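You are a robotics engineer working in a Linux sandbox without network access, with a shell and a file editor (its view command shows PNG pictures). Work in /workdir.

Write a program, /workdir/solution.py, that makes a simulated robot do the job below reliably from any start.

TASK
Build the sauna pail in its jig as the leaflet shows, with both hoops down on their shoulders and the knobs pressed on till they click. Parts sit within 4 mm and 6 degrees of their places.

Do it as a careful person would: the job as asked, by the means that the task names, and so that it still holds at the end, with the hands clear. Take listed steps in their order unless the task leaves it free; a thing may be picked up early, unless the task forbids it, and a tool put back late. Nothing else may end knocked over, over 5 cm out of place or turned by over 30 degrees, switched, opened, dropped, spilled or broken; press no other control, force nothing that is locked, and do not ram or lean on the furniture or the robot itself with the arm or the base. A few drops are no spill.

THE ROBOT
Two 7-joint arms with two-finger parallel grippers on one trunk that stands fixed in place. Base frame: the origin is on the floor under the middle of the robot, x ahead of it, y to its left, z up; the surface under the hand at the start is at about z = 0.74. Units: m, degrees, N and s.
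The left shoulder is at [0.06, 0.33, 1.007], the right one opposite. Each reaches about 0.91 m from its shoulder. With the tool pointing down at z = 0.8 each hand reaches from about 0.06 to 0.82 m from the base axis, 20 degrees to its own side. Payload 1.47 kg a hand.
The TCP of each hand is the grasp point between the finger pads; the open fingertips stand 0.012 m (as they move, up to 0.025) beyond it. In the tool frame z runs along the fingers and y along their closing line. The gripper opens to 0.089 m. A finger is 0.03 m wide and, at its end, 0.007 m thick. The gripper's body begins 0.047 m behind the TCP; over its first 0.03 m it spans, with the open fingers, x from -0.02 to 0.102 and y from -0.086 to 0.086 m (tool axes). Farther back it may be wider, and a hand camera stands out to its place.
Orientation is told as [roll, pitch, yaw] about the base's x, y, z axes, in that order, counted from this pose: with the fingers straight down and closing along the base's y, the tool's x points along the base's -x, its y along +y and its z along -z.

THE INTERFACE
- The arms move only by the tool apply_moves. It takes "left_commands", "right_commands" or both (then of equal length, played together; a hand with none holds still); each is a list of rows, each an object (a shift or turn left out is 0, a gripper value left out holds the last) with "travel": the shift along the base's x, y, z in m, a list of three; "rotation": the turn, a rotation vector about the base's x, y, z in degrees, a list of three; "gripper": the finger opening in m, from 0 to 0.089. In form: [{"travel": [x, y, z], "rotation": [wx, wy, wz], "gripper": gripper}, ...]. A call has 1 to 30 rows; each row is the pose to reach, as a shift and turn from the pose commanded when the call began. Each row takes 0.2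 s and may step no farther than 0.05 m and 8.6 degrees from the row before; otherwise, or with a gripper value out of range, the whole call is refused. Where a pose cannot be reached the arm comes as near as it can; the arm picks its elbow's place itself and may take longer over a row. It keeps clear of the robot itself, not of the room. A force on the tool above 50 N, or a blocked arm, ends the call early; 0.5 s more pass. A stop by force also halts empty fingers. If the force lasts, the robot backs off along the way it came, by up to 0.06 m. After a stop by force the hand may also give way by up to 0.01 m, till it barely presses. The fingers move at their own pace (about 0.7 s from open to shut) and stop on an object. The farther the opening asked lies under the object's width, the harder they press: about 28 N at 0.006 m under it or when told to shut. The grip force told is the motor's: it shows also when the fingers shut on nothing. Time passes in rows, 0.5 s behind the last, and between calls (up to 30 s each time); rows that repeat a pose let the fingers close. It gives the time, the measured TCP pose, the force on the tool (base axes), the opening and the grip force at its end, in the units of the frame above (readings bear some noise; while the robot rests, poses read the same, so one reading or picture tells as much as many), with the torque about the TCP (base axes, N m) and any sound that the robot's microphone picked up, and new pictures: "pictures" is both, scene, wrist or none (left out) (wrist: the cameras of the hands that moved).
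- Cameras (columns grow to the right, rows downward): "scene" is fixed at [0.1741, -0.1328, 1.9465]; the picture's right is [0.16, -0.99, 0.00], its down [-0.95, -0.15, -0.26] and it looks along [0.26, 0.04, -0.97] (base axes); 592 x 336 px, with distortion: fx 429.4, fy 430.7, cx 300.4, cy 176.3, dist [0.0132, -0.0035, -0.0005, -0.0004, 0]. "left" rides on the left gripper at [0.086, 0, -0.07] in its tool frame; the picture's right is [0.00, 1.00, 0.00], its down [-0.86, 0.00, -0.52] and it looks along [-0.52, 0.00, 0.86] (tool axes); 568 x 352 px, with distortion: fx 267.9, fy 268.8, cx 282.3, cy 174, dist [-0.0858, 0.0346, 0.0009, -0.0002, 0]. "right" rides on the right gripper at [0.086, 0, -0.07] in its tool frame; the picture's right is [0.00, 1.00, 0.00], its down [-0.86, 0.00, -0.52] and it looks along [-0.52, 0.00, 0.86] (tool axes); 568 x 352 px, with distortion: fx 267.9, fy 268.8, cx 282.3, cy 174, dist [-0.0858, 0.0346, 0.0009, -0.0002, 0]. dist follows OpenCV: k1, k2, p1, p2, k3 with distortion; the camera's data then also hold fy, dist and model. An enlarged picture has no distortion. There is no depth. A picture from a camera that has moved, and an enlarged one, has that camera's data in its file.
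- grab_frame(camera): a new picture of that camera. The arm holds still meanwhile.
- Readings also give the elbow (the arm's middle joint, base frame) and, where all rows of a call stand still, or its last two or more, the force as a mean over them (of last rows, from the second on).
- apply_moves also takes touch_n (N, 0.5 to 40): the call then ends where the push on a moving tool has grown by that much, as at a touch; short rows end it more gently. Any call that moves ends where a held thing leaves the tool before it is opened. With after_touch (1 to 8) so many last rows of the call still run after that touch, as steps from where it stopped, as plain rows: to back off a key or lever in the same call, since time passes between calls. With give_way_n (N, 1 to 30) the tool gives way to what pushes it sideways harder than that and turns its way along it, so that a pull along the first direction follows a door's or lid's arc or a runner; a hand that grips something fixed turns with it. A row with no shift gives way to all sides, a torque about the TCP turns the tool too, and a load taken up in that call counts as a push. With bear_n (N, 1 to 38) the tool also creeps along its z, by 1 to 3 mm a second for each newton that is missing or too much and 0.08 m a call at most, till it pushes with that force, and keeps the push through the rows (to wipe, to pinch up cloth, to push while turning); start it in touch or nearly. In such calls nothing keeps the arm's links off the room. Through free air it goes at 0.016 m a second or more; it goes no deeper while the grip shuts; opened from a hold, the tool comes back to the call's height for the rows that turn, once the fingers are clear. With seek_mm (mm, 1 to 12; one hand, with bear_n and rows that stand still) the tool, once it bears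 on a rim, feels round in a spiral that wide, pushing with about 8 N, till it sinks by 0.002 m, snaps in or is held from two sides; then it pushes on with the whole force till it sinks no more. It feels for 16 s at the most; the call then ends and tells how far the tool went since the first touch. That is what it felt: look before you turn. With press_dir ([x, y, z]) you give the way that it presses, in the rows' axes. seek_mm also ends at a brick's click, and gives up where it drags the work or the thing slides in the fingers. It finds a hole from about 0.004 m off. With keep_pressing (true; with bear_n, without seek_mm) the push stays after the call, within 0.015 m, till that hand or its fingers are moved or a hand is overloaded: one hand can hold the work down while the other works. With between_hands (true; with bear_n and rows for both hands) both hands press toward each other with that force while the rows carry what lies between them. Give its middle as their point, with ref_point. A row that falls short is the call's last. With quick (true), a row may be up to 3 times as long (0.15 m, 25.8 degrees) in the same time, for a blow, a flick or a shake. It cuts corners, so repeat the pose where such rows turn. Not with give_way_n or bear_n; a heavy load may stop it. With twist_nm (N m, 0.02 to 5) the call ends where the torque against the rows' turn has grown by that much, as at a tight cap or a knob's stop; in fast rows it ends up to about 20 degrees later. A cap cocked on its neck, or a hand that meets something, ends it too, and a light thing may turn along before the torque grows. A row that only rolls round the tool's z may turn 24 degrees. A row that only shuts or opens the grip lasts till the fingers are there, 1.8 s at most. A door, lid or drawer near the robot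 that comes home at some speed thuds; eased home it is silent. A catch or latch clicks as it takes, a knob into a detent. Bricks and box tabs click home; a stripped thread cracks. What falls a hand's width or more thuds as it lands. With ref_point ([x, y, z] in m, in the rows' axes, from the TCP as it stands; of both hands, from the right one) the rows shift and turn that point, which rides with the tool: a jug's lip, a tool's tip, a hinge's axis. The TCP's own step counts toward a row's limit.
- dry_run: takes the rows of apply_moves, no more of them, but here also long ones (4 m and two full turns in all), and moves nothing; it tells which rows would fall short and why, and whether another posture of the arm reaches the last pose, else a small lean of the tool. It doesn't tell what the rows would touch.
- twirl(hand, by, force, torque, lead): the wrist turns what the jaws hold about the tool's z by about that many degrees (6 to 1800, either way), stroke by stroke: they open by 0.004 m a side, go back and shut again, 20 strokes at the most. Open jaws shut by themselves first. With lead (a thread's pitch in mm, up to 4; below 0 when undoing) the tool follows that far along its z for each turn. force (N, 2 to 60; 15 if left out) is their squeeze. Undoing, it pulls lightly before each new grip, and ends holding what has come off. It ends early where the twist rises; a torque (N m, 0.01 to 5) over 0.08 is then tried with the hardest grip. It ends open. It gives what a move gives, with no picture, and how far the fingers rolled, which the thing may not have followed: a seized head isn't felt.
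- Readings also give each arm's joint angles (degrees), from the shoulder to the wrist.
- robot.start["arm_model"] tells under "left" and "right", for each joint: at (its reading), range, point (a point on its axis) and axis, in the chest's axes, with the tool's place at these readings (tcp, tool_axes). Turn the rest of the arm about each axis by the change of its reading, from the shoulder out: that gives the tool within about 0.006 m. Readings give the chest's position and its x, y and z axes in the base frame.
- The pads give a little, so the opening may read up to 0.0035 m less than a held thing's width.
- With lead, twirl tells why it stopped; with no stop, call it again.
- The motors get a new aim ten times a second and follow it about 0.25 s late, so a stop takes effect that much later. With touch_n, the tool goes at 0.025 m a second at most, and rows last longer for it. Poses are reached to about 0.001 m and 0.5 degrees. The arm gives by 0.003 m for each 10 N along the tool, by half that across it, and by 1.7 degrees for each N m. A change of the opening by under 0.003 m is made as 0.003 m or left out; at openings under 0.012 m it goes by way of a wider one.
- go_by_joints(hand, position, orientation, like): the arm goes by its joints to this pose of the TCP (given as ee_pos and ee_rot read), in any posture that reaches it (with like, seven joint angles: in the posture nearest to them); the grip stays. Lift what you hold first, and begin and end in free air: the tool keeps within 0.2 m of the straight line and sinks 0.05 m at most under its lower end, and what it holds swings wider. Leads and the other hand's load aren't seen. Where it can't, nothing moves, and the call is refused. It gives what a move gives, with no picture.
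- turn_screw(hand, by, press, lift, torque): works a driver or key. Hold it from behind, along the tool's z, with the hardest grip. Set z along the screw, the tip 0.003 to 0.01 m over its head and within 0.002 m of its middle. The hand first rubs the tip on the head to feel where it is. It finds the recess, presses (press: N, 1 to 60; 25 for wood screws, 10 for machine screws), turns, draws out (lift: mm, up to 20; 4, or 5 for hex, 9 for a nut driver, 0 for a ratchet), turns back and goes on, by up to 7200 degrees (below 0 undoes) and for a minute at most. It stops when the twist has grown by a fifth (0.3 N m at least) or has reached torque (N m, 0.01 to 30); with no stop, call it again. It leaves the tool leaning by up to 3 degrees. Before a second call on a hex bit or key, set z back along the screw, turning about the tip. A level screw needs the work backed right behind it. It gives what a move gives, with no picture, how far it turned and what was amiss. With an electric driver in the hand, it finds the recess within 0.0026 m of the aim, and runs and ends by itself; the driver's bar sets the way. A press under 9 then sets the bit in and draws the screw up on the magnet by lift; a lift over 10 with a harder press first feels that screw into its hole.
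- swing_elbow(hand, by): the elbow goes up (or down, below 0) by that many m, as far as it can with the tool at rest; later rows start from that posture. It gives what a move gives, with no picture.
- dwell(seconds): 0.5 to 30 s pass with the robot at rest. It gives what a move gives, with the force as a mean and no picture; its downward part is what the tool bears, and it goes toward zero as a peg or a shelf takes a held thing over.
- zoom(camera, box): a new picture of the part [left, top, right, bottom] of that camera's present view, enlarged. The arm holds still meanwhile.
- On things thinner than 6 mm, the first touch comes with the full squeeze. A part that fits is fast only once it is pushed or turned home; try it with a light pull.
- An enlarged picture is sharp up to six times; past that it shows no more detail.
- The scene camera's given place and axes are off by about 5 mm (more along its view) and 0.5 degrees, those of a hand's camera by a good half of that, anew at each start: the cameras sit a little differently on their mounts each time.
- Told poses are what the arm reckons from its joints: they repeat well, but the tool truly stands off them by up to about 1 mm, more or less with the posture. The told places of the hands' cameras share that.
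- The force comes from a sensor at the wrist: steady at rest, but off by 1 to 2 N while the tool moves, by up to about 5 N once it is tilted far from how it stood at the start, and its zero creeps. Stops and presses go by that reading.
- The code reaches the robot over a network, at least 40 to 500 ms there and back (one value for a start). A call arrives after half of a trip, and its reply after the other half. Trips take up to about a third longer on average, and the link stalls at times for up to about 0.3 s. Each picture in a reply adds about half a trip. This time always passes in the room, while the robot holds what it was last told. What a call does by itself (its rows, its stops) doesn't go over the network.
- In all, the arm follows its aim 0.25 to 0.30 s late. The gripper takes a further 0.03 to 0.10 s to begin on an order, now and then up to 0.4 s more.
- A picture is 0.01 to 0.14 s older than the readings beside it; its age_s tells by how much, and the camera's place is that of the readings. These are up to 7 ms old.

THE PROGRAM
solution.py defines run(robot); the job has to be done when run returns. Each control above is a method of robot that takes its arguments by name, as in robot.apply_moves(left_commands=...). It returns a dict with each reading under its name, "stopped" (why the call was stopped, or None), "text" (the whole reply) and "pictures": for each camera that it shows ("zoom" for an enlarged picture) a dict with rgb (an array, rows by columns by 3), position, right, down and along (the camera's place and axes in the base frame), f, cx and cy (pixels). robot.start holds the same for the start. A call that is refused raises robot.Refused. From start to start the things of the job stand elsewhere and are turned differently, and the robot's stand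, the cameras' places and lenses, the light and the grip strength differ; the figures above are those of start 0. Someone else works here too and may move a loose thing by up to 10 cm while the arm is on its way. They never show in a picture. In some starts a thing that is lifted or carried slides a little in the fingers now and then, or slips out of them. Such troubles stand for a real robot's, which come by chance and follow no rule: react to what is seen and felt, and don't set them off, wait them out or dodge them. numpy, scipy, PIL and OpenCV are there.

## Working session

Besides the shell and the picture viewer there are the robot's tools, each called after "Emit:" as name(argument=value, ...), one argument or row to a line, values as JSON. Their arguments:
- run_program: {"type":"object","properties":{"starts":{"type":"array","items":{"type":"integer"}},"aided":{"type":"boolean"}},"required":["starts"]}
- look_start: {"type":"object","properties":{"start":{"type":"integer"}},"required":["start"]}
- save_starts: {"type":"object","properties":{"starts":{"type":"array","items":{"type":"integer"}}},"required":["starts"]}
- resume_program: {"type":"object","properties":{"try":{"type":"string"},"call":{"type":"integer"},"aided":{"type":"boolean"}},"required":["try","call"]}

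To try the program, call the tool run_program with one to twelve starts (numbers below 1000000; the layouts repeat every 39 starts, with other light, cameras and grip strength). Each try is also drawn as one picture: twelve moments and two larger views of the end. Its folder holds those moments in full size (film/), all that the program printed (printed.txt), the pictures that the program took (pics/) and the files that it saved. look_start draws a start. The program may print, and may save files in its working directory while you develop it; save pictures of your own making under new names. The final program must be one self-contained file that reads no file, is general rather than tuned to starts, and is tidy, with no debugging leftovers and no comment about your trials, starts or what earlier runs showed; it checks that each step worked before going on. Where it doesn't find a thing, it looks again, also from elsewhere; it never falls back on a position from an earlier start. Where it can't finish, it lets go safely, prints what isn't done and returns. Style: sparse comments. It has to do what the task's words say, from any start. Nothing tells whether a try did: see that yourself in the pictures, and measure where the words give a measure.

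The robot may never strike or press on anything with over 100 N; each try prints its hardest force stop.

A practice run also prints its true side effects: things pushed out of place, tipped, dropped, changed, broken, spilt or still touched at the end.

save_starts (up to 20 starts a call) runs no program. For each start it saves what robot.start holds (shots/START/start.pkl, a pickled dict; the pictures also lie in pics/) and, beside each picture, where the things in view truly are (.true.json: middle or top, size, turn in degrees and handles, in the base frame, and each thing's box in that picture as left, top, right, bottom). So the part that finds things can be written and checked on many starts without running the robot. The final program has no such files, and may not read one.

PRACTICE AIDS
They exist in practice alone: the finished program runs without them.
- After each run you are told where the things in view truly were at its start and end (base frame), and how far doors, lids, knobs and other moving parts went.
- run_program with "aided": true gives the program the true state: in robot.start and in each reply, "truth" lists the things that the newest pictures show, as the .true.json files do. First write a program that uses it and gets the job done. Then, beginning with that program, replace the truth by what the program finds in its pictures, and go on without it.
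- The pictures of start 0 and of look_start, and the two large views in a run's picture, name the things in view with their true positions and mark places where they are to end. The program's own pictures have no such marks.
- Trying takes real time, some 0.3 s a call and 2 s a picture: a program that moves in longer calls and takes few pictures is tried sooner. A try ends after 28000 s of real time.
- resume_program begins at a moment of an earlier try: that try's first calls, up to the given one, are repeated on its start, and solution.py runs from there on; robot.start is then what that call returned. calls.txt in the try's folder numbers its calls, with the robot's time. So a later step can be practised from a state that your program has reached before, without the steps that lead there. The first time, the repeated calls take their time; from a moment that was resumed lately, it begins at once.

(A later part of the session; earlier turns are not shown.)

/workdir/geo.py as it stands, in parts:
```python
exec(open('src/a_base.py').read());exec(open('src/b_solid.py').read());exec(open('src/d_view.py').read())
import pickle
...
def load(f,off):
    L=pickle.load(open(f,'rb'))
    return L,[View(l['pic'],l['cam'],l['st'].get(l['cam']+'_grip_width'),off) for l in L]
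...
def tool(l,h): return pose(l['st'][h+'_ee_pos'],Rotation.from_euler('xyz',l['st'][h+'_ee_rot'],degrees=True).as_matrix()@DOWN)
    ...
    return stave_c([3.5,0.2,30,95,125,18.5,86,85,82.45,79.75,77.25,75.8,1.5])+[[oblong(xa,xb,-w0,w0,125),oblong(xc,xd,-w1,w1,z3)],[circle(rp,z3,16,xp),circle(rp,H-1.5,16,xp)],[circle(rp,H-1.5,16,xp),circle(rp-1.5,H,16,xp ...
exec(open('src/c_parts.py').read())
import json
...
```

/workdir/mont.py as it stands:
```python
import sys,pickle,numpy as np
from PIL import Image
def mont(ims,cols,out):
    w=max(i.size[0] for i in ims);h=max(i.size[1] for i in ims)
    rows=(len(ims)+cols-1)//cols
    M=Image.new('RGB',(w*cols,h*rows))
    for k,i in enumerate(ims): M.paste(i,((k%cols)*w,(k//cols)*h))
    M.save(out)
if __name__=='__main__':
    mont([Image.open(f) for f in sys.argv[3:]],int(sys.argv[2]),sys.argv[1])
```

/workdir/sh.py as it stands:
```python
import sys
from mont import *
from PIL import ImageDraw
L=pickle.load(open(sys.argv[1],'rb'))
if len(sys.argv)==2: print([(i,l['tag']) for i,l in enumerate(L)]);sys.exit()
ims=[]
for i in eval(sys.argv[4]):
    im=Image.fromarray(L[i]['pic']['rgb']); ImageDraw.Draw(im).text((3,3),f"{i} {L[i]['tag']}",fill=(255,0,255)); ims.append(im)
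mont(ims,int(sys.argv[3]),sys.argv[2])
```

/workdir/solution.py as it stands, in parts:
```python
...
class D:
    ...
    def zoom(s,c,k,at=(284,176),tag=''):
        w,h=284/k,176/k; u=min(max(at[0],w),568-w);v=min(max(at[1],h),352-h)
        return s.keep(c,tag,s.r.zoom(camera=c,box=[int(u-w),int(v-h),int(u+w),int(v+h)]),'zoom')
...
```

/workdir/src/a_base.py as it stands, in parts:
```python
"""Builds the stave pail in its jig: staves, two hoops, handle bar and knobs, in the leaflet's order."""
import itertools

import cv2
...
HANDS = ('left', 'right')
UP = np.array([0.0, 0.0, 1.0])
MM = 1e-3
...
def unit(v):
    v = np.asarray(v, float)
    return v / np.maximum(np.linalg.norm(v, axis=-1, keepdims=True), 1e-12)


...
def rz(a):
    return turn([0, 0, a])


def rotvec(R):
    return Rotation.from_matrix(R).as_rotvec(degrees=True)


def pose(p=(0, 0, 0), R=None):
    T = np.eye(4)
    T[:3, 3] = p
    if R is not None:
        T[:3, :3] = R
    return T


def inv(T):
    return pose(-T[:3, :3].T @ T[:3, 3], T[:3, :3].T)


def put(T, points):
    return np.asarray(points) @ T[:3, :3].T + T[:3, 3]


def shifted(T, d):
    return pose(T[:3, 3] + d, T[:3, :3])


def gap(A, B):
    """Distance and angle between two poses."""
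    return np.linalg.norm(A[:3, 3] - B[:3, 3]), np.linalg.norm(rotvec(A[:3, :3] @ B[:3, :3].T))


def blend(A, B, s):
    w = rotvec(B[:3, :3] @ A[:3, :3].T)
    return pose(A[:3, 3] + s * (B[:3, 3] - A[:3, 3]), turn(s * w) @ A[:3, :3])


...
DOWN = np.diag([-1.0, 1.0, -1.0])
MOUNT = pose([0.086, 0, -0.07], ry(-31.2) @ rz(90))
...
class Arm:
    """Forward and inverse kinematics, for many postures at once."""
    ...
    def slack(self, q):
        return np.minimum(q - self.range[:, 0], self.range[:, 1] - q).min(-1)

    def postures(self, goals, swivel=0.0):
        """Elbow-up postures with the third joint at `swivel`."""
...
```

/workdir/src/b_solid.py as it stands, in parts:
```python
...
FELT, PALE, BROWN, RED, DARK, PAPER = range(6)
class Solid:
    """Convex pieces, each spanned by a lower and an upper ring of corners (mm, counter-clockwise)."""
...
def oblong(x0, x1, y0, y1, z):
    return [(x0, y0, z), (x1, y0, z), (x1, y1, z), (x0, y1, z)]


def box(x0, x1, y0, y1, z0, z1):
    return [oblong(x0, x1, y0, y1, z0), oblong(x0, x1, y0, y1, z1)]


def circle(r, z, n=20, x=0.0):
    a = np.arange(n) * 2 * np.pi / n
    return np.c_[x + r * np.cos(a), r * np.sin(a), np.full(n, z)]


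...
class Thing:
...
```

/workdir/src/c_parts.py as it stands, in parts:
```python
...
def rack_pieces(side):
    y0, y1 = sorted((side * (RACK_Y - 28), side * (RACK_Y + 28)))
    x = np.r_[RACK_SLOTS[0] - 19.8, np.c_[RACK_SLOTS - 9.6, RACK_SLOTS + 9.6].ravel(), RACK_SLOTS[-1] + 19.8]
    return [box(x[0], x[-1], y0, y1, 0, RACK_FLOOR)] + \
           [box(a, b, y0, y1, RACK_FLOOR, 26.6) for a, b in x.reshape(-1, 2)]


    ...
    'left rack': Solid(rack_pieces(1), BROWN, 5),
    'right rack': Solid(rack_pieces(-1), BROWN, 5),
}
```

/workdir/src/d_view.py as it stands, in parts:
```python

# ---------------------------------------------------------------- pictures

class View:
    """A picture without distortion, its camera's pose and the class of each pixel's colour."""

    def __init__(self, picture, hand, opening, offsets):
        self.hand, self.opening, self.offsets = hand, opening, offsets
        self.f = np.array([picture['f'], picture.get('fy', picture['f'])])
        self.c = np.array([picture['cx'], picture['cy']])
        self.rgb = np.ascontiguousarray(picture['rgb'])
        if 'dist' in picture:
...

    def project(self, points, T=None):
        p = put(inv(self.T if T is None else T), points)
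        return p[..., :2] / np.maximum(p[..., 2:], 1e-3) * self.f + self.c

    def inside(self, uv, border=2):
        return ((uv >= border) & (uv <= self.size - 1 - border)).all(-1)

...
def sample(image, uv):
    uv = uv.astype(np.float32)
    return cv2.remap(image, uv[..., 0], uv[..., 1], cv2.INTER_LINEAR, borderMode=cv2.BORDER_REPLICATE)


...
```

```bash
cd /workdir && python - <<'E'
import re
p=open('src/c_parts.py').read()
p=p.replace("""    'right rack': Solid(rack_pieces(-1), BROWN, 5),
}""","""    'right rack': Solid(rack_pieces(-1), BROWN, 5),
    'leaflet': Solid([[oblong(224.4, 228, -218.7, 210, 0), oblong(374.4, 378, -218.7, 210, 264.7)]], PAPER, 9),
}
FIXTURES = ('base', 'rim', 'floor', 'left rack', 'right rack', 'leaflet')


def fingertip(opening):
    \"\"\"How far the fingertips stand beyond the TCP; they swing on links of 55 mm.\"\"\"
    return np.sqrt(0.055 ** 2 - (opening / 2 - 0.009) ** 2) - 0.030


@functools.cache
def gripper_solid(width):
    half, tip = width / 2, fingertip(width * MM) / MM
    swing = np.arcsin((half - 9) / 55) + np.radians(35.5)
    knuckle = [(half, tip - 48), (10, -100), (45, -100), (36 + 62 * np.sin(swing), -103 + 62 * np.cos(swing)),
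               (30 + 62 * np.sin(swing), -95 + 62 * np.cos(swing)), (half + 18, tip - 46)]
    finger = [box(-15.5, 15.5, half, half + 7, tip - 48, tip), box(-10, 10, half, half + 13, tip - 50, tip - 10),
              [[(x, y, z) for y, z in knuckle] for x in (-17, 17)]]
    body = [[oblong(-38, 38, -50, 50, -150), oblong(-21, 21, -53, 53, -47)], box(-58, -30, -15, 15, -122, -85),
            box(68, 110, -14, 14, -104, -66), [oblong(25, 45, -6, 6, -135), oblong(75, 95, -6, 6, -90)],
            [circle(48, -290, 8), circle(48, -150, 8)]]
    return Solid(finger + [np.array(piece) * [-1, -1, 1] for piece in finger] + body, DARK, 25)


def gripper(opening):
    return gripper_solid(2 * round(opening / (2 * MM)))
""")
open('src/c_parts.py','w').write(p.rstrip()+'\n')
a=open('src/a_base.py').read()
a=a.replace("import itertools\n","import functools\nimport itertools\n")
open('src/a_base.py','w').write(a)
E
python - <<'E'
import os;os.chdir('/workdir')
exec(open('geo.py').read())
import time
off=pickle.load(open('off3b.pkl','rb'));print({k:v.round(4) for k,v in off.items()})
L,V=load('runs/007_start3/log.pkl',off)
ims=[]
t=time.time();gripper(0.033);print(time.time()-t)
for i in (51,52,53,54,55,56,57,58,59):
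    l=L[i];w=l['st']['right_grip_width']
    g=Thing('g',gripper(w),tool(l,'right'))
    v=V[i];im=v.rgb.copy()
    for p in g.solid.pieces:
        P=put(g.T,p.reshape(-1,3))
        if (put(inv(v.T),P)[:,2]<0.005).any(): continue
        cv2.polylines(im,[cv2.convexHull(v.project(P).astype(np.int32))],True,(0,255,0))
    ims.append(Image.fromarray(im))
mont(ims,3,'v/a.png')
E
```

```text
{'left': array([[ 1.0e+00,  4.1e-03,  2.4e-03,  9.0e-04],
       [-4.1e-03,  1.0e+00,  3.0e-04, -1.6e-03],
       [-2.4e-03, -3.0e-04,  1.0e+00,  3.9e-03],
       [ 0.0e+00,  0.0e+00,  0.0e+00,  1.0e+00]]), 'right': array([[ 1.0e+00,  1.7e-03,  2.8e-03, -4.0e-04],
       [-1.8e-03,  1.0e+00,  3.2e-03,  4.0e-04],
       [-2.8e-03, -3.2e-03,  1.0e+00, -9.0e-04],
       [ 0.0e+00,  0.0e+00,  0.0e+00,  1.0e+00]])}
0.013570308685302734
```

View /workdir/v/a.png

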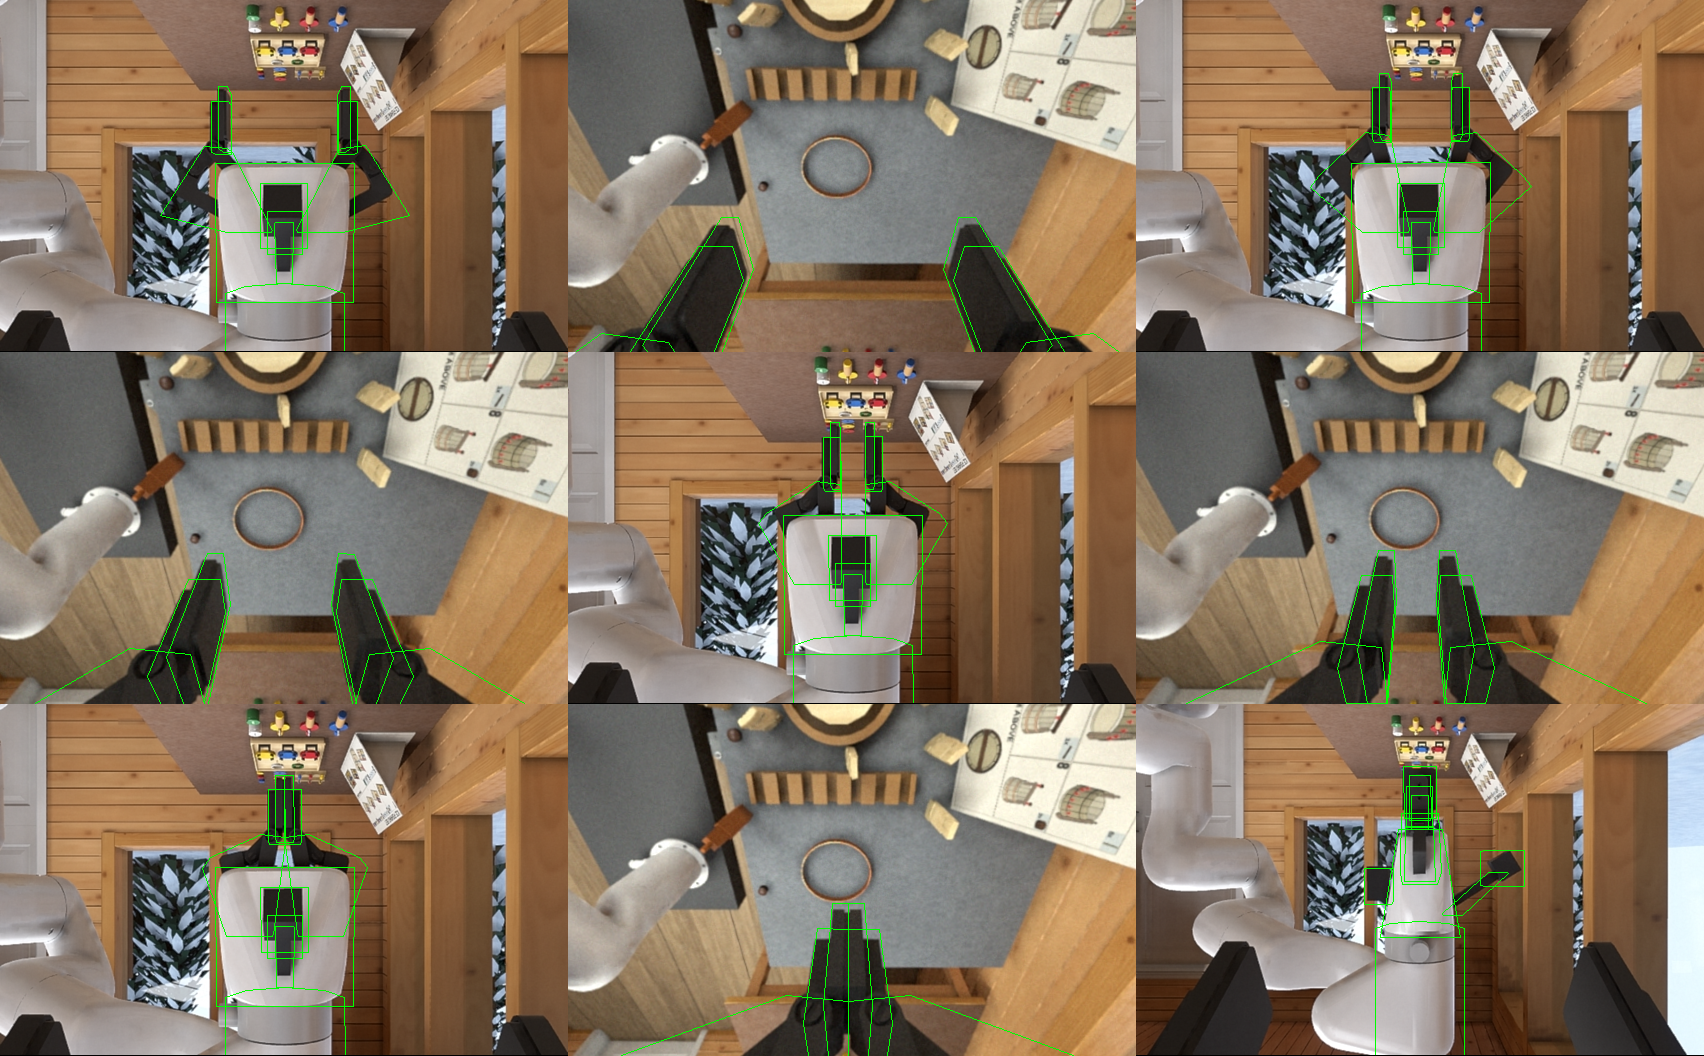

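```bash
cd /workdir && python - <<'E'
p=open('src/c_parts.py').read()
old=p[p.index("    swing = np.arcsin"):p.index("    finger = [box(-15.5")]
new="""    swing = np.arcsin((half - 9) / 55) + np.radians(30)
    y, z = 35 + 59 * np.sin(swing), -100 + 59 * np.cos(swing)
    knuckle = [(half, tip - 48), (10, -100), (45, -100), (y + 3, z - 3), (y, z + 3), (half + 18, tip - 46)]
"""
p=p.replace(old,new)
open('src/c_parts.py','w').write(p)
E
cat > src/f_rig.py <<'E'


# ---------------------------------------------------------------- robot

class Rig:
    """The robot's controls, in terms of 4x4 tool poses."""

    def __init__(self, robot):
        self.robot, self.now = robot, robot.start
        self.arm = {hand: Arm(robot.start, hand) for hand in HANDS}
        self.cameras = {name: Camera(name) for name in HANDS + ('scene',)}

    def tool(self, hand):
        R = Rotation.from_euler('xyz', self.now[hand + '_ee_rot'], degrees=True).as_matrix()
        return pose(self.now[hand + '_ee_pos'], R @ DOWN)

    def joints(self, hand):
        return np.array(self.now[hand + '_joint angles'])

    def opening(self, hand):
        return self.now[hand + '_grip_width']

    def force(self, hand):
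        return np.array(self.now.get(hand + '_mean force') or self.now[hand + '_ft_force'])

    def rest(self, seconds=0.5):
        self.now = self.robot.dwell(seconds=seconds)

    def play(self, hand, poses, grip=None, **options):
        """One call of rows through these poses; tells why it stopped early, if it did."""
        start = self.tool(hand)
        rows = [{'travel': (T[:3, 3] - start[:3, 3]).tolist(), 'rotation': rotvec(T[:3, :3] @ start[:3, :3].T).tolist()}
                for T in poses]
        if grip is not None:
            rows[0]['gripper'] = float(np.clip(grip, 0, 0.089))
        self.now = self.robot.apply_moves(**{hand + '_commands': rows}, **options)
        return self.now['stopped']

    def move(self, hand, *corners, step=0.03, hold=0, **options):
        poses = polyline([self.tool(hand), *corners], step, 7.0)[1:] + [corners[-1]] * hold
        for first in range(0, len(poses), 30):
            stopped = self.play(hand, poses[first:first + 30], **options)
            if stopped:
                return stopped

    def grip(self, hand, opening):
        self.play(hand, [self.tool(hand)], grip=opening)

    def swing(self, hand, T, q):
        angles = Rotation.from_matrix(T[:3, :3] @ DOWN).as_euler('xyz', degrees=True)
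        try:
            self.now = self.robot.go_by_joints(hand=hand, position=T[:3, 3].tolist(), orientation=angles.tolist(),
                                               like=np.asarray(q).tolist())
        except self.robot.Refused as refusal:
            return str(refusal)
        return self.now['stopped']

    def view(self, name, picture):
        if name == 'scene':
            return View(picture, self.cameras[name])
        return View(picture, self.cameras[name], self.tool(name), self.opening(name))

    def picture(self, name, points=None, most=6.0):
        """A new view; with points, enlarged to what they span."""
        camera = self.cameras[name]
        if points is not None:
            uv = camera.raw_pixels(self.tool(name), points)
            low, high = np.maximum(uv.min(0) - 8, 0), np.minimum(uv.max(0) + 8, camera.size)
            half = camera.size / 2 * max(((high - low) / camera.size).max(), 1 / most)
            if half[0] < 0.42 * camera.size[0]:
                middle = np.clip((low + high) / 2, half, camera.size - half)
                box = np.r_[middle - half, middle + half].round().astype(int).tolist()
                return self.view(name, self.robot.zoom(camera=name, box=box)['pictures']['zoom'])
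        return self.view(name, self.robot.grab_frame(camera=name)['pictures'][name])


def polyline(corners, step, degrees):
    poses = [corners[0]]
    for A, B in zip(corners, corners[1:]):
        distance, angle = gap(A, B)
        n = int(np.ceil(max(distance / step, angle / degrees, 1e-6)))
        poses += [blend(A, B, (i + 1) / n) for i in range(n)]
    return poses


def aimed(eye, target, roll):
    """The tool pose that puts its camera at the eye, looking at the target."""
    along = unit(np.asarray(target) - eye)
    right = unit(np.cross(UP, along + [1e-4, 0, 0]))
    right = unit(right - along * (right @ along))
    return pose(eye, np.array([right, np.cross(along, right), along]).T @ rz(roll)) @ inv(MOUNT)
E
python - <<'E'
p=open('/workdir/src/d_view.py').read()
old=p[p.index("class View:"):p.index("    def project(self")]
new='''class Camera:
    """What is learnt about a camera: how it truly sits against its told place, and where that is on the tool."""

    def __init__(self, name):
        self.name, self.offset, self.mounts = name, np.eye(4), []
        self.f = self.c = self.dist = self.size = None

    @property
    def mount(self):
        mean = np.mean(self.mounts[:40], 0)
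        return pose(mean[:3, 3], Rotation.from_matrix(mean[:3, :3]).as_matrix())

    def raw_pixels(self, tool, points):
        p = put(inv(tool @ self.mount @ self.offset), points)
        xy = np.clip(p[:, :2] / np.maximum(p[:, 2:], 0.02), -1.3, 1.3)
        r2 = (xy * xy).sum(1, keepdims=True)
        return xy * (1 + self.dist[0] * r2 + self.dist[1] * r2 * r2) * self.f + self.c


class View:
    """A picture without distortion, with its camera's pose."""

    def __init__(self, picture, camera, tool=None, opening=None):
        self.camera, self.opening = camera, opening
        self.f = np.array([picture['f'], picture.get('fy', picture['f'])])
        self.c = np.array([picture['cx'], picture['cy']])
        self.rgb = np.ascontiguousarray(picture['rgb'])
        self.size = np.array(self.rgb.shape[1::-1])
        if 'dist' in picture:
            camera.f, camera.c, camera.dist, camera.size = self.f, self.c, np.array(picture['dist'], float), self.size
            K = np.array([[self.f[0], 0, self.c[0]], [0, self.f[1], self.c[1]], [0, 0, 1]])
            self.rgb = cv2.undistort(self.rgb, K, camera.dist)
        axes = np.array([picture['right'], picture['down'], picture['along']], float).T
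        self.told = pose(picture['position'], Rotation.from_matrix(axes).as_matrix())
        if tool is not None:
            camera.mounts.append(inv(tool) @ self.told)
        self.tone = np.sqrt(cv2.GaussianBlur(self.rgb.astype(np.float32), (0, 0), 0.7) + 12)
        self.odds = None

    @property
    def T(self):
        return self.told @ self.camera.offset

    @property
    def tool(self):
        return self.told @ inv(self.camera.mount)

'''
open('/workdir/src/d_view.py','w').write(p.replace(old,new))
E
cat > exp.py <<'E'
import pickle,time
def spot_jig(views,table=0.74):
    """Where a pale disc within a dark groove shows best."""
    xs,ys=np.arange(0.2,0.8,0.003),np.arange(-0.45,0.35,0.003)
    grid=np.stack([*np.meshgrid(xs,ys,indexing='ij'),np.full((len(xs),len(ys)),table+0.031)],-1)
    r=np.hypot(*np.mgrid[-32:33,-32:33])*3
    disc,groove=((r>a)&(r<b) for a,b in ((56,66),(72,84)))
    kernel=(disc/disc.sum()-groove/groove.sum()).astype(np.float32)
    total=0
    for v in views:
        uv=v.project(grid)
        total=total+cv2.filter2D(np.log(sample(v.rgb,uv).mean(2).astype(np.float32)+10),-1,kernel)*v.inside(uv,20)
    i,j=np.unravel_index(total.argmax(),total.shape)
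    return grid[i,j,:2],total.max()
def run(robot):
    rig=Rig(robot);log=[]
    ov=rig.view
    def view(name,picture):
        log.append(dict(cam=name,pic=picture,st={k:v for k,v in rig.now.items() if k not in('pictures','truth','text')},tag=''))
        return ov(name,picture)
    rig.view=view
    first={n:rig.view(n,p) for n,p in robot.start['pictures'].items()}
    for h in HANDS:
        T=rig.tool(h);rig.move(h,shifted(T,UP*(1.12-T[2,3])))
    def park(h):
        s=1 if h=='left' else -1
        T=pose([0.25,0.6*s,1.15],rz(-40*s)@DOWN);q,ok=rig.arm[h].postures(T);print('park',rig.swing(h,T,q[0]),rig.joints(h))
    for h in HANDS: park(h)
    J,sc=spot_jig([rig.picture('scene')]);print(J,sc,spot_jig([first['scene']]))
    J=np.r_[J,0.74]
    def look(h,eye,target,rolls=(0,25,-25,50,-50,80,-80,120,-120,180)):
        arm=rig.arm[h];sh=arm.point[0]*[1,1,0]
        for pull in (0,.04,.08,.12,.16,.2):
            e=eye+pull*unit((sh-eye)*[1,1,0])
            G=np.array([aimed(e,target,r) for r in rolls])
            q,ok=arm.postures(G)
            for T,qq,o,r in zip(G,q,ok,rolls):
                if o and arm.slack(qq)>10 and put(T,gripper(0.089).corners)[:,2].min()>0.985:
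                    s=rig.swing(h,T,qq)
                    print(h,pull,r,qq.round(),s,rig.now['clock'])
                    if not s: return True
        print('no view',h,eye)
    ring=np.r_[circle(105,0),circle(105,32)]*MM+J
    for h in HANDS:
        s=np.array([1,1 if h=='left' else -1,1])
        for e,t,z in (((-.17,.45,.40),(0,.36,0),0),((0,.62,.38),(0,.33,0),0),((.18,.48,.40),(0,.33,0),0),((.0,.28,.44),(.01,.28,0),0),((.19,.12,.40),(-.02,.14,0),1),((0,-.06,.38),(0,.2,0),0),((-.17,.08,.40),(.03,.1,0),1)):
            if look(h,J+s*e,J+s*t):
                rig.rest();rig.picture(h);log[-1]['tag']='survey'
                if z: rig.picture(h,ring);log[-1]['tag']='jig'
        for a in (-30,60,150,240):
            d=rz(a*s[1])@[0.09,0,0.35]
            if look(h,J+d,J+[0,0,0.03],(0,25,-25,50,-50)):
                rig.rest();rig.picture(h,ring);log[-1]['tag']='jig'
        park(h)
    pickle.dump(log,open('log.pkl','wb'))
E
cat src/a_base.py src/b_solid.py src/c_parts.py src/d_view.py src/f_rig.py exp.py > solution.py && python -c "import solution"
```

```text
(no output)
```

Emit:
run_program(
  starts=[16,1,5,27],
)

```text
start 16: the program ran to its end; ended at 121 s after 65 calls; force stops 0; side effects: none; picture: runs/008_start16/film.png
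truly, at the start (base frame, m): tall brown stave middle [0.765, -0.093, 0.745], turned 74.0 degrees; short pale stave middle [0.571, -0.107, 0.802], turned -111.0 degrees; short pale stave middle [0.483, -0.073, 0.802], turned 84.0 degrees; short pale stave middle [0.646, -0.093, 0.802], turned 80.0 degrees; short pale stave middle [0.388, -0.317, 0.802], turned 108.0 degrees; short pale stave middle [0.386, -0.162, 0.802], turned -103.0 degrees; short pale stave middle [0.367, 0.112, 0.749], turned -75.0 degrees; tall brown stave middle [0.429, 0.244, 0.839], turned 81.0 degrees; short pale stave middle [0.416, 0.408, 0.802], turned 157.0 degrees; short pale stave middle [0.386, 0.026, 0.749], turned -5.0 degrees; short pale stave middle [0.733, -0.106, 0.749], turned 114.0 degrees; short pale stave middle [0.747, 0.089, 0.802], turned 41.0 degrees; short pale stave middle [0.532, 0.496, 0.749], turned -127.0 degrees; short pale stave middle [0.497, 0.133, 0.802], turned -11.0 degrees; wide copper hoop middle [0.617, 0.366, 0.748], turned 91.0 degrees; narrow copper hoop middle [0.708, -0.307, 0.748], turned 80.0 degrees
truly, at the end (base frame, m): tall brown stave middle [0.765, -0.093, 0.745], turned 74.0 degrees; short pale stave middle [0.571, -0.107, 0.802], turned -111.0 degrees; short pale stave middle [0.483, -0.073, 0.802], turned 84.0 degrees; short pale stave middle [0.646, -0.093, 0.802], turned 80.0 degrees; short pale stave middle [0.388, -0.317, 0.802], turned 108.0 degrees; short pale stave middle [0.386, -0.162, 0.802], turned -103.0 degrees; short pale stave middle [0.367, 0.112, 0.749], turned -75.0 degrees; tall brown stave middle [0.429, 0.244, 0.839], turned 81.0 degrees; short pale stave middle [0.416, 0.408, 0.802], turned 157.0 degrees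; short pale stave middle [0.386, 0.026, 0.749], turned -5.0 degrees; short pale stave middle [0.733, -0.106, 0.749], turned 114.0 degrees; short pale stave middle [0.747, 0.089, 0.802], turned 41.0 degrees; short pale stave middle [0.532, 0.496, 0.749], turned -127.0 degrees; short pale stave middle [0.497, 0.133, 0.802], turned -11.0 degrees; wide copper hoop middle [0.617, 0.366, 0.748], turned 91.0 degrees; narrow copper hoop middle [0.708, -0.307, 0.748], turned 80.0 degrees
park None [-54.3 -26.   -0.5 111.6  -0.2  94.4  85.2]
park None [-53.8 -26.2  -0.8 111.8  -0.4  94.3  85.5]
[ 0.569 -0.003] 0.8289749 (array([ 0.569, -0.003]), np.float32(0.8468364))
left 0 0 [ -9.  -9.   0. 110.  -3.  83. 143.] None 14.0
left 0 0 [-23.  16.   0.  82.   6.  85.  66.] None 18.3
left 0 0 [-8. 36.  0. 50. -0. 93. 32.] None 21.8
left 0 50 [ 18.  49.   0.  27. -21. 128. 139.] None 26.7
left 0 0 [19. 39.  0. 46. -1. 92. 13.] None 32.1
left 0 0 [ 32.  26.   0.  67.  -3.  88. -58.] None 37.5
left 0 0 [  29.    4.    0.   95.    3.   84. -146.] None 42.0
no view left [ 0.64694229 -0.048       1.09      ]
left 0.08 0 [ 33.  28.   0.  71.  -8.  89. 138.] None 50.8
no view left [0.49105771 0.042      1.09      ]
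left 0.08 0 [  32.   30.    0.   69.    9.   90. -135.] None 58.9
park None [-53.5 -26.   -1.  111.6  -0.2  94.5  85.4]
right 0 0 [-10.  -8.   0. 110.  -3.  83. 143.] None 68.4
right 0 0 [-24.  16.   0.  81.   6.  85.  66.] None 72.7
right 0 0 [-9. 37.  0. 49. -0. 94. 31.] None 76.3
right 0 50 [  -8.   35.    0.   52.   22.  115. -133.] None 82.3
right 0 0 [18. 38.  0. 47. -1. 91. 13.] None 87.9
right 0 0 [ 31.  26.   0.  68.  -3.  88. -58.] None 92.6
right 0 0 [  28.    4.    0.   96.    3.   84. -146.] None 97.1
no view right [0.64694229 0.042      1.09      ]
right 0.08 0 [ 33.  28.   0.  72.  -8.  88. 138.] None 105.9
no view right [ 0.49105771 -0.048       1.09      ]
right 0.08 0 [  32.   29.    0.   70.    9.   89. -135.] None 114.0
park None [-52.7 -26.1  -1.6 111.7  -0.6  94.3  86. ]

start 1: the program ran to its end; ended at 115 s after 65 calls; force stops 0; side effects: none; picture: runs/008_start1/film.png
truly, at the start (base frame, m): tall brown stave middle [0.43, -0.235, 0.839], turned -112.0 degrees; short pale stave middle [0.3, -0.377, 0.802], turned -128.0 degrees; short pale stave middle [0.653, -0.173, 0.802], turned 172.0 degrees; short pale stave middle [0.658, -0.076, 0.802], turned -3.0 degrees; short pale stave middle [0.588, -0.028, 0.802], turned -42.0 degrees; short pale stave middle [0.357, -0.464, 0.802], turned 88.0 degrees; short pale stave middle [0.432, -0.476, 0.802], turned -44.0 degrees; tall brown stave middle [0.5, -0.089, 0.784], turned 67.0 degrees; short pale stave middle [0.57, -0.047, 0.757], turned 24.0 degrees; short pale stave middle [0.663, 0.086, 0.802], turned -95.0 degrees; short pale stave middle [0.382, -0.02, 0.802], turned 154.0 degrees; short pale stave middle [0.377, 0.253, 0.802], turned -136.0 degrees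; short pale stave middle [0.299, 0.124, 0.802], turned -146.0 degrees; short pale stave middle [0.301, -0.181, 0.802], turned -174.0 degrees; wide copper hoop middle [0.594, 0.254, 0.748], turned -14.0 degrees; narrow copper hoop middle [0.591, -0.466, 0.748], turned -105.0 degrees
truly, at the end (base frame, m): tall brown stave middle [0.43, -0.235, 0.839], turned -112.0 degrees; short pale stave middle [0.3, -0.377, 0.802], turned -128.0 degrees; short pale stave middle [0.653, -0.173, 0.802], turned 172.0 degrees; short pale stave middle [0.658, -0.076, 0.802], turned -3.0 degrees; short pale stave middle [0.588, -0.028, 0.802], turned -42.0 degrees; short pale stave middle [0.357, -0.464, 0.802], turned 88.0 degrees; short pale stave middle [0.432, -0.476, 0.802], turned -44.0 degrees; tall brown stave middle [0.5, -0.089, 0.784], turned 67.0 degrees; short pale stave middle [0.57, -0.047, 0.757], turned 24.0 degrees; short pale stave middle [0.663, 0.086, 0.802], turned -95.0 degrees; short pale stave middle [0.382, -0.02, 0.802], turned 154.0 degrees; short pale stave middle [0.377, 0.253, 0.802], turned -136.0 degrees; short pale stave middle [0.299, 0.124, 0.802], turned -146.0 degrees; short pale stave middle [0.301, -0.181, 0.802], turned -174.0 degrees; wide copper hoop middle [0.594, 0.254, 0.748], turned -14.0 degrees; narrow copper hoop middle [0.591, -0.466, 0.748], turned -105.0 degrees
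park None [-53.4 -26.2  -1.  111.8  -0.4  94.3  85.5]
park None [-53.7 -26.   -0.8 111.6  -0.5  94.4  85.7]
[ 0.59  -0.036] 0.5544295 (array([ 0.497, -0.111]), np.float32(0.90866315))
left 0 0 [ -5.  -5.   0. 106.  -3.  84. 148.] None 16.3
left 0 0 [-19.  17.   0.  80.   6.  85.  70.] None 20.8
left 0 0 [ -5.  46.   0.  33.  -0. 100.  35.] None 24.6
left 0 -50 [  -5.   42.    0.   41.   24.  117. -128.] None 30.8
left 0.04 0 [22. 31.  0. 62. -3. 80. 20.] None 35.9
left 0 0 [ 33.  38.   0.  48.  -3.  95. -57.] None 39.8
left 0 0 [  31.   12.    0.   86.    3.   86. -144.] None 43.6
no view left [ 0.66794229 -0.081       1.09      ]
left 0.08 0 [ 35.  38.   0.  56.  -7.  94. 138.] None 51.5
no view left [0.51205771 0.009      1.09      ]
left 0.08 0 [  33.   42.    0.   50.    9.   97. -133.] None 59.1
park None [-53.1 -26.2  -1.3 111.7  -0.4  94.4  85.8]
right 0 0 [-14.  -3.   0. 104.  -4.  83. 139.] None 68.2
right 0 0 [-26.  24.   0.  70.   6.  89.  64.] None 71.8
right 0 -25 [-17.  39.   0.  47.  12.  91.   1.] None 75.3
right 0 80 [ -15.   21.    0.   76.   28.   96. -116.] None 80.5
right 0 0 [15. 44.  0. 37. -1. 95.  9.] None 85.1
right 0 0 [ 28.  26.   0.  68.  -3.  88. -62.] None 88.9
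right 0 0 [  24.    5.    0.   95.    2.   84. -151.] None 92.9
no view right [0.66794229 0.009      1.09      ]
right 0.08 0 [ 30.  29.   0.  71.  -9.  89. 136.] None 100.9
no view right [ 0.51205771 -0.081       1.09      ]
right 0.08 0 [  29.   29.    0.   71.    8.   89. -137.] None 108.4
park None [-52.6 -26.2  -1.5 111.9  -0.8  94.3  85.9]

start 5: the program ran to its end; ended at 143 s after 68 calls; force stops 0; side effects: none; picture: runs/008_start5/film.png
truly, at the start (base frame, m): tall brown stave middle [0.54, -0.016, 0.839], turned 85.0 degrees; short pale stave middle [0.547, -0.203, 0.802], turned -168.0 degrees; short pale stave middle [0.495, -0.275, 0.777], turned -130.0 degrees; short pale stave middle [0.602, -0.387, 0.802], turned -92.0 degrees; short pale stave middle [0.262, -0.456, 0.802], turned -151.0 degrees; short pale stave middle [0.366, -0.201, 0.802], turned 133.0 degrees; short pale stave middle [0.344, -0.382, 0.802], turned 2.0 degrees; tall brown stave middle [0.285, 0.166, 0.839], turned -93.0 degrees; short pale stave middle [0.24, 0.171, 0.802], turned 3.0 degrees; short pale stave middle [0.262, -0.125, 0.802], turned 75.0 degrees; short pale stave middle [0.271, -0.019, 0.802], turned 166.0 degrees; short pale stave middle [0.574, -0.107, 0.802], turned 5.0 degrees; short pale stave middle [0.524, 0.032, 0.802], turned 138.0 degrees; short pale stave middle [0.437, 0.177, 0.802], turned -107.0 degrees; wide copper hoop middle [0.41, 0.323, 0.748], turned 85.0 degrees; narrow copper hoop middle [0.47, -0.415, 0.748], turned -90.0 degrees
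truly, at the end (base frame, m): tall brown stave middle [0.54, -0.016, 0.839], turned 85.0 degrees; short pale stave middle [0.547, -0.203, 0.802], turned -168.0 degrees; short pale stave middle [0.495, -0.275, 0.777], turned -130.0 degrees; short pale stave middle [0.602, -0.387, 0.802], turned -92.0 degrees; short pale stave middle [0.262, -0.456, 0.802], turned -151.0 degrees; short pale stave middle [0.366, -0.201, 0.802], turned 133.0 degrees; short pale stave middle [0.344, -0.382, 0.802], turned 2.0 degrees; tall brown stave middle [0.285, 0.166, 0.839], turned -93.0 degrees; short pale stave middle [0.24, 0.171, 0.802], turned 3.0 degrees; short pale stave middle [0.262, -0.125, 0.802], turned 75.0 degrees; short pale stave middle [0.271, -0.019, 0.802], turned 166.0 degrees; short pale stave middle [0.574, -0.107, 0.802], turned 5.0 degrees; short pale stave middle [0.524, 0.032, 0.802], turned 138.0 degrees; short pale stave middle [0.437, 0.177, 0.802], turned -107.0 degrees; wide copper hoop middle [0.41, 0.323, 0.748], turned 85.0 degrees; narrow copper hoop middle [0.47, -0.415, 0.748], turned -90.0 degrees
park None [-53.5 -26.3  -1.  111.8  -0.3  94.2  85.4]
park None [-52.3 -26.2  -1.9 111.8  -0.6  94.2  85.8]
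[ 0.434 -0.078] 1.1252038 (array([ 0.434, -0.078]), np.float32(1.1259328))
left 0 0 [  1. -36.   0. 132.  -2.  89. 153.] None 17.2
left 0 0 [-21. -15.   0. 117.   6.  80.  68.] None 22.1
left 0 0 [-2.  1.  0. 99. -1. 79. 38.] None 26.8
left 0 -25 [   6.   11.    0.   86.   16.  109. -148.] None 34.5
left 0 0 [31. 13.  0. 85. -1. 79. 26.] None 41.2
left 0 0 [ 46.  13.   0.  86.  -2.  83. -43.] None 46.5
left 0 0 [  46.   -8.    0.  109.    4.   81. -128.] None 51.5
no view left [ 0.51194229 -0.123       1.09      ]
left 0.04 0 [ 49.  18.   0.  87. -10.  84. 133.] None 60.5
left 0.08 -25 [  41.   -2.    0.  112.   13.   71. -161.] None 69.5
left 0.12 0 [  47.   16.    0.   89.    7.   84. -145.] None 73.3
park None [-52.2 -26.1  -1.9 111.7  -0.8  94.4  86. ]
right 0 0 [-27. -29.   0. 128.  -5.  84. 126.] None 83.0
right 0 0 [-39.   0.   0. 101.   5.  83.  50.] None 87.8
right 0 0 [-19.   7.   0.  92.  -0.  80.  20.] None 92.4
right 0 25 [ -11.   13.    0.   83.    8.  114. -165.] None 100.1
right 0 0 [ 15.   1.   0. 101.  -1.  75.   9.] None 106.8
right 0 0 [ 32.  -7.   0. 110.  -3.  79. -57.] None 112.0
right 0 0 [  28.  -26.    0.  125.    3.   85. -146.] None 117.0
no view right [ 0.51194229 -0.033       1.09      ]
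right 0.08 0 [ 34.  -4.   0. 114.  -8.  79. 141.] None 126.6
no view right [ 0.35605771 -0.123       1.09      ]
right 0.08 0 [  32.   -2.    0.  112.    9.   79. -138.] None 135.3
park None [-53.6 -26.1  -1.  111.7  -0.3  94.4  85.5]

start 27: the program ran to its end; ended at 88 s after 52 calls; force stops 0; side effects: none; picture: runs/008_start27/film.png
truly, at the start (base frame, m): tall brown stave middle [0.667, -0.32, 0.776], turned 131.0 degrees; short pale stave middle [0.411, -0.28, 0.802], turned 23.0 degrees; short pale stave middle [0.742, -0.34, 0.783], turned -170.0 degrees; short pale stave middle [0.702, -0.295, 0.802], turned -170.0 degrees; short pale stave middle [0.374, -0.218, 0.802], turned 20.0 degrees; short pale stave middle [0.424, -0.421, 0.802], turned -143.0 degrees; short pale stave middle [0.466, -0.069, 0.802], turned 169.0 degrees; tall brown stave middle [0.623, -0.075, 0.839], turned 129.0 degrees; short pale stave middle [0.528, -0.298, 0.802], turned -95.0 degrees; short pale stave middle [0.373, 0.195, 0.802], turned -100.0 degrees; short pale stave middle [0.376, 0.244, 0.802], turned -3.0 degrees; short pale stave middle [0.355, -0.114, 0.802], turned 91.0 degrees; short pale stave middle [0.372, 0.069, 0.802], turned 175.0 degrees; short pale stave middle [0.675, -0.138, 0.802], turned -43.0 degrees; wide copper hoop middle [0.576, 0.233, 0.748], turned 70.0 degrees; narrow copper hoop middle [0.475, -0.639, 0.748], turned -133.0 degrees
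truly, at the end (base frame, m): tall brown stave middle [0.667, -0.32, 0.776], turned 131.0 degrees; short pale stave middle [0.411, -0.28, 0.802], turned 23.0 degrees; short pale stave middle [0.742, -0.34, 0.783], turned -170.0 degrees; short pale stave middle [0.702, -0.295, 0.802], turned -170.0 degrees; short pale stave middle [0.374, -0.218, 0.802], turned 20.0 degrees; short pale stave middle [0.424, -0.421, 0.802], turned -143.0 degrees; short pale stave middle [0.466, -0.069, 0.802], turned 169.0 degrees; tall brown stave middle [0.623, -0.075, 0.839], turned 129.0 degrees; short pale stave middle [0.528, -0.298, 0.802], turned -95.0 degrees; short pale stave middle [0.373, 0.195, 0.802], turned -100.0 degrees; short pale stave middle [0.376, 0.244, 0.802], turned -3.0 degrees; short pale stave middle [0.355, -0.114, 0.802], turned 91.0 degrees; short pale stave middle [0.675, -0.138, 0.802], turned -43.0 degrees; wide copper hoop middle [0.576, 0.233, 0.748], turned 70.0 degrees; narrow copper hoop middle [0.475, -0.639, 0.748], turned -133.0 degrees; handle knob middle [0.463, -0.295, 0.749], turned 26.0 degrees
park None [-52.6 -26.2  -1.6 111.8  -0.7  94.2  86. ]
park None [-53.5 -26.1  -1.1 111.8  -0.3  94.2  85.7]
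[ 0.8  -0.45] 0.4225953 (array([ 0.53, -0.18]), np.float32(0.75692195))
left 0 80 [ 44.  45.   0.  47. -35.  80. 127.] None 18.0
left 0 50 [17. 38.  0. 60.  9. 55. 61.] None 22.3
left 0.16 80 [20. 40.  0. 60. 16. 45. 22.] None 26.1
left 0.08 180 [35. 38.  0. 65. -5. 34.  7.] None 29.6
no view left [ 0.99 -0.33  1.14]
no view left [ 0.8  -0.51  1.12]
left 0.04 -120 [ 49.  57.   0.  44. -18.  29. -10.] None 33.0
no view left [ 0.87794229 -0.495       1.09      ]
no view left [ 0.845      -0.37205771  1.09      ]
no view left [ 0.72205771 -0.405       1.09      ]
no view left [ 0.755      -0.52794229  1.09      ]
park None [-53.7 -26.   -0.9 111.6  -0.3  94.5  85.5]
right 0 -80 [-42.  41.   0.  60.   8.  44.  33.] None 42.3
right 0.2 -80 [-46.  58.   0.  33.  24.  60.   9.] None 46.0
no view right [ 0.98 -0.93  1.14]
right 0.04 180 [-29.  36.   0.  65.   6.  41. -10.] None 49.7
right 0.16 50 [-16.  41.   0.  55.  -3.  59. -15.] None 53.9
right 0 50 [ -9.  32.   0.  69. -10.  54. -52.] None 58.0
right 0 -50 [ -8.  36.   0.  57. -23.  82. 136.] None 64.7
no view right [ 0.87794229 -0.405       1.09      ]
right 0.2 -25 [ -5.  48.   0.  41. -13.  91. 141.] None 68.5
right 0.08 -25 [ -5.  44.   0.  47. -13.  88. 143.] None 72.5
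right 0.08 25 [ -13.   47.    0.   43.   13.   89. -137.] None 80.9
park None [-54.5 -26.   -0.4 111.6   0.   94.4  85.2]
```

```bash
cd /workdir; ls runs
```

```text
002_start1
004_start3
005_start3
006_start3
007_start3
008_start1
008_start16
008_start27
008_start5
```

```bash
cd /workdir && python sh.py runs/008_start16/log.pkl && python sh.py runs/008_start16/log.pkl v/a.png 3 "[i for i,l in enumerate(L) if l['tag']=='survey']"; python sh.py runs/008_start5/log.pkl v/b.png 3 "[i for i,l in enumerate(L) if l['tag']][4:19]"
```

```text
[(0, ''), (1, ''), (2, ''), (3, ''), (4, 'survey'), (5, 'survey'), (6, 'survey'), (7, 'survey'), (8, 'survey'), (9, 'jig'), (10, 'survey'), (11, 'survey'), (12, 'jig'), (13, 'jig'), (14, 'jig'), (15, 'survey'), (16, 'survey'), (17, 'survey'), (18, 'survey'), (19, 'survey'), (20, 'jig'), (21, 'survey'), (22, 'survey'), (23, 'jig'), (24, 'jig'), (25, 'jig')]
```

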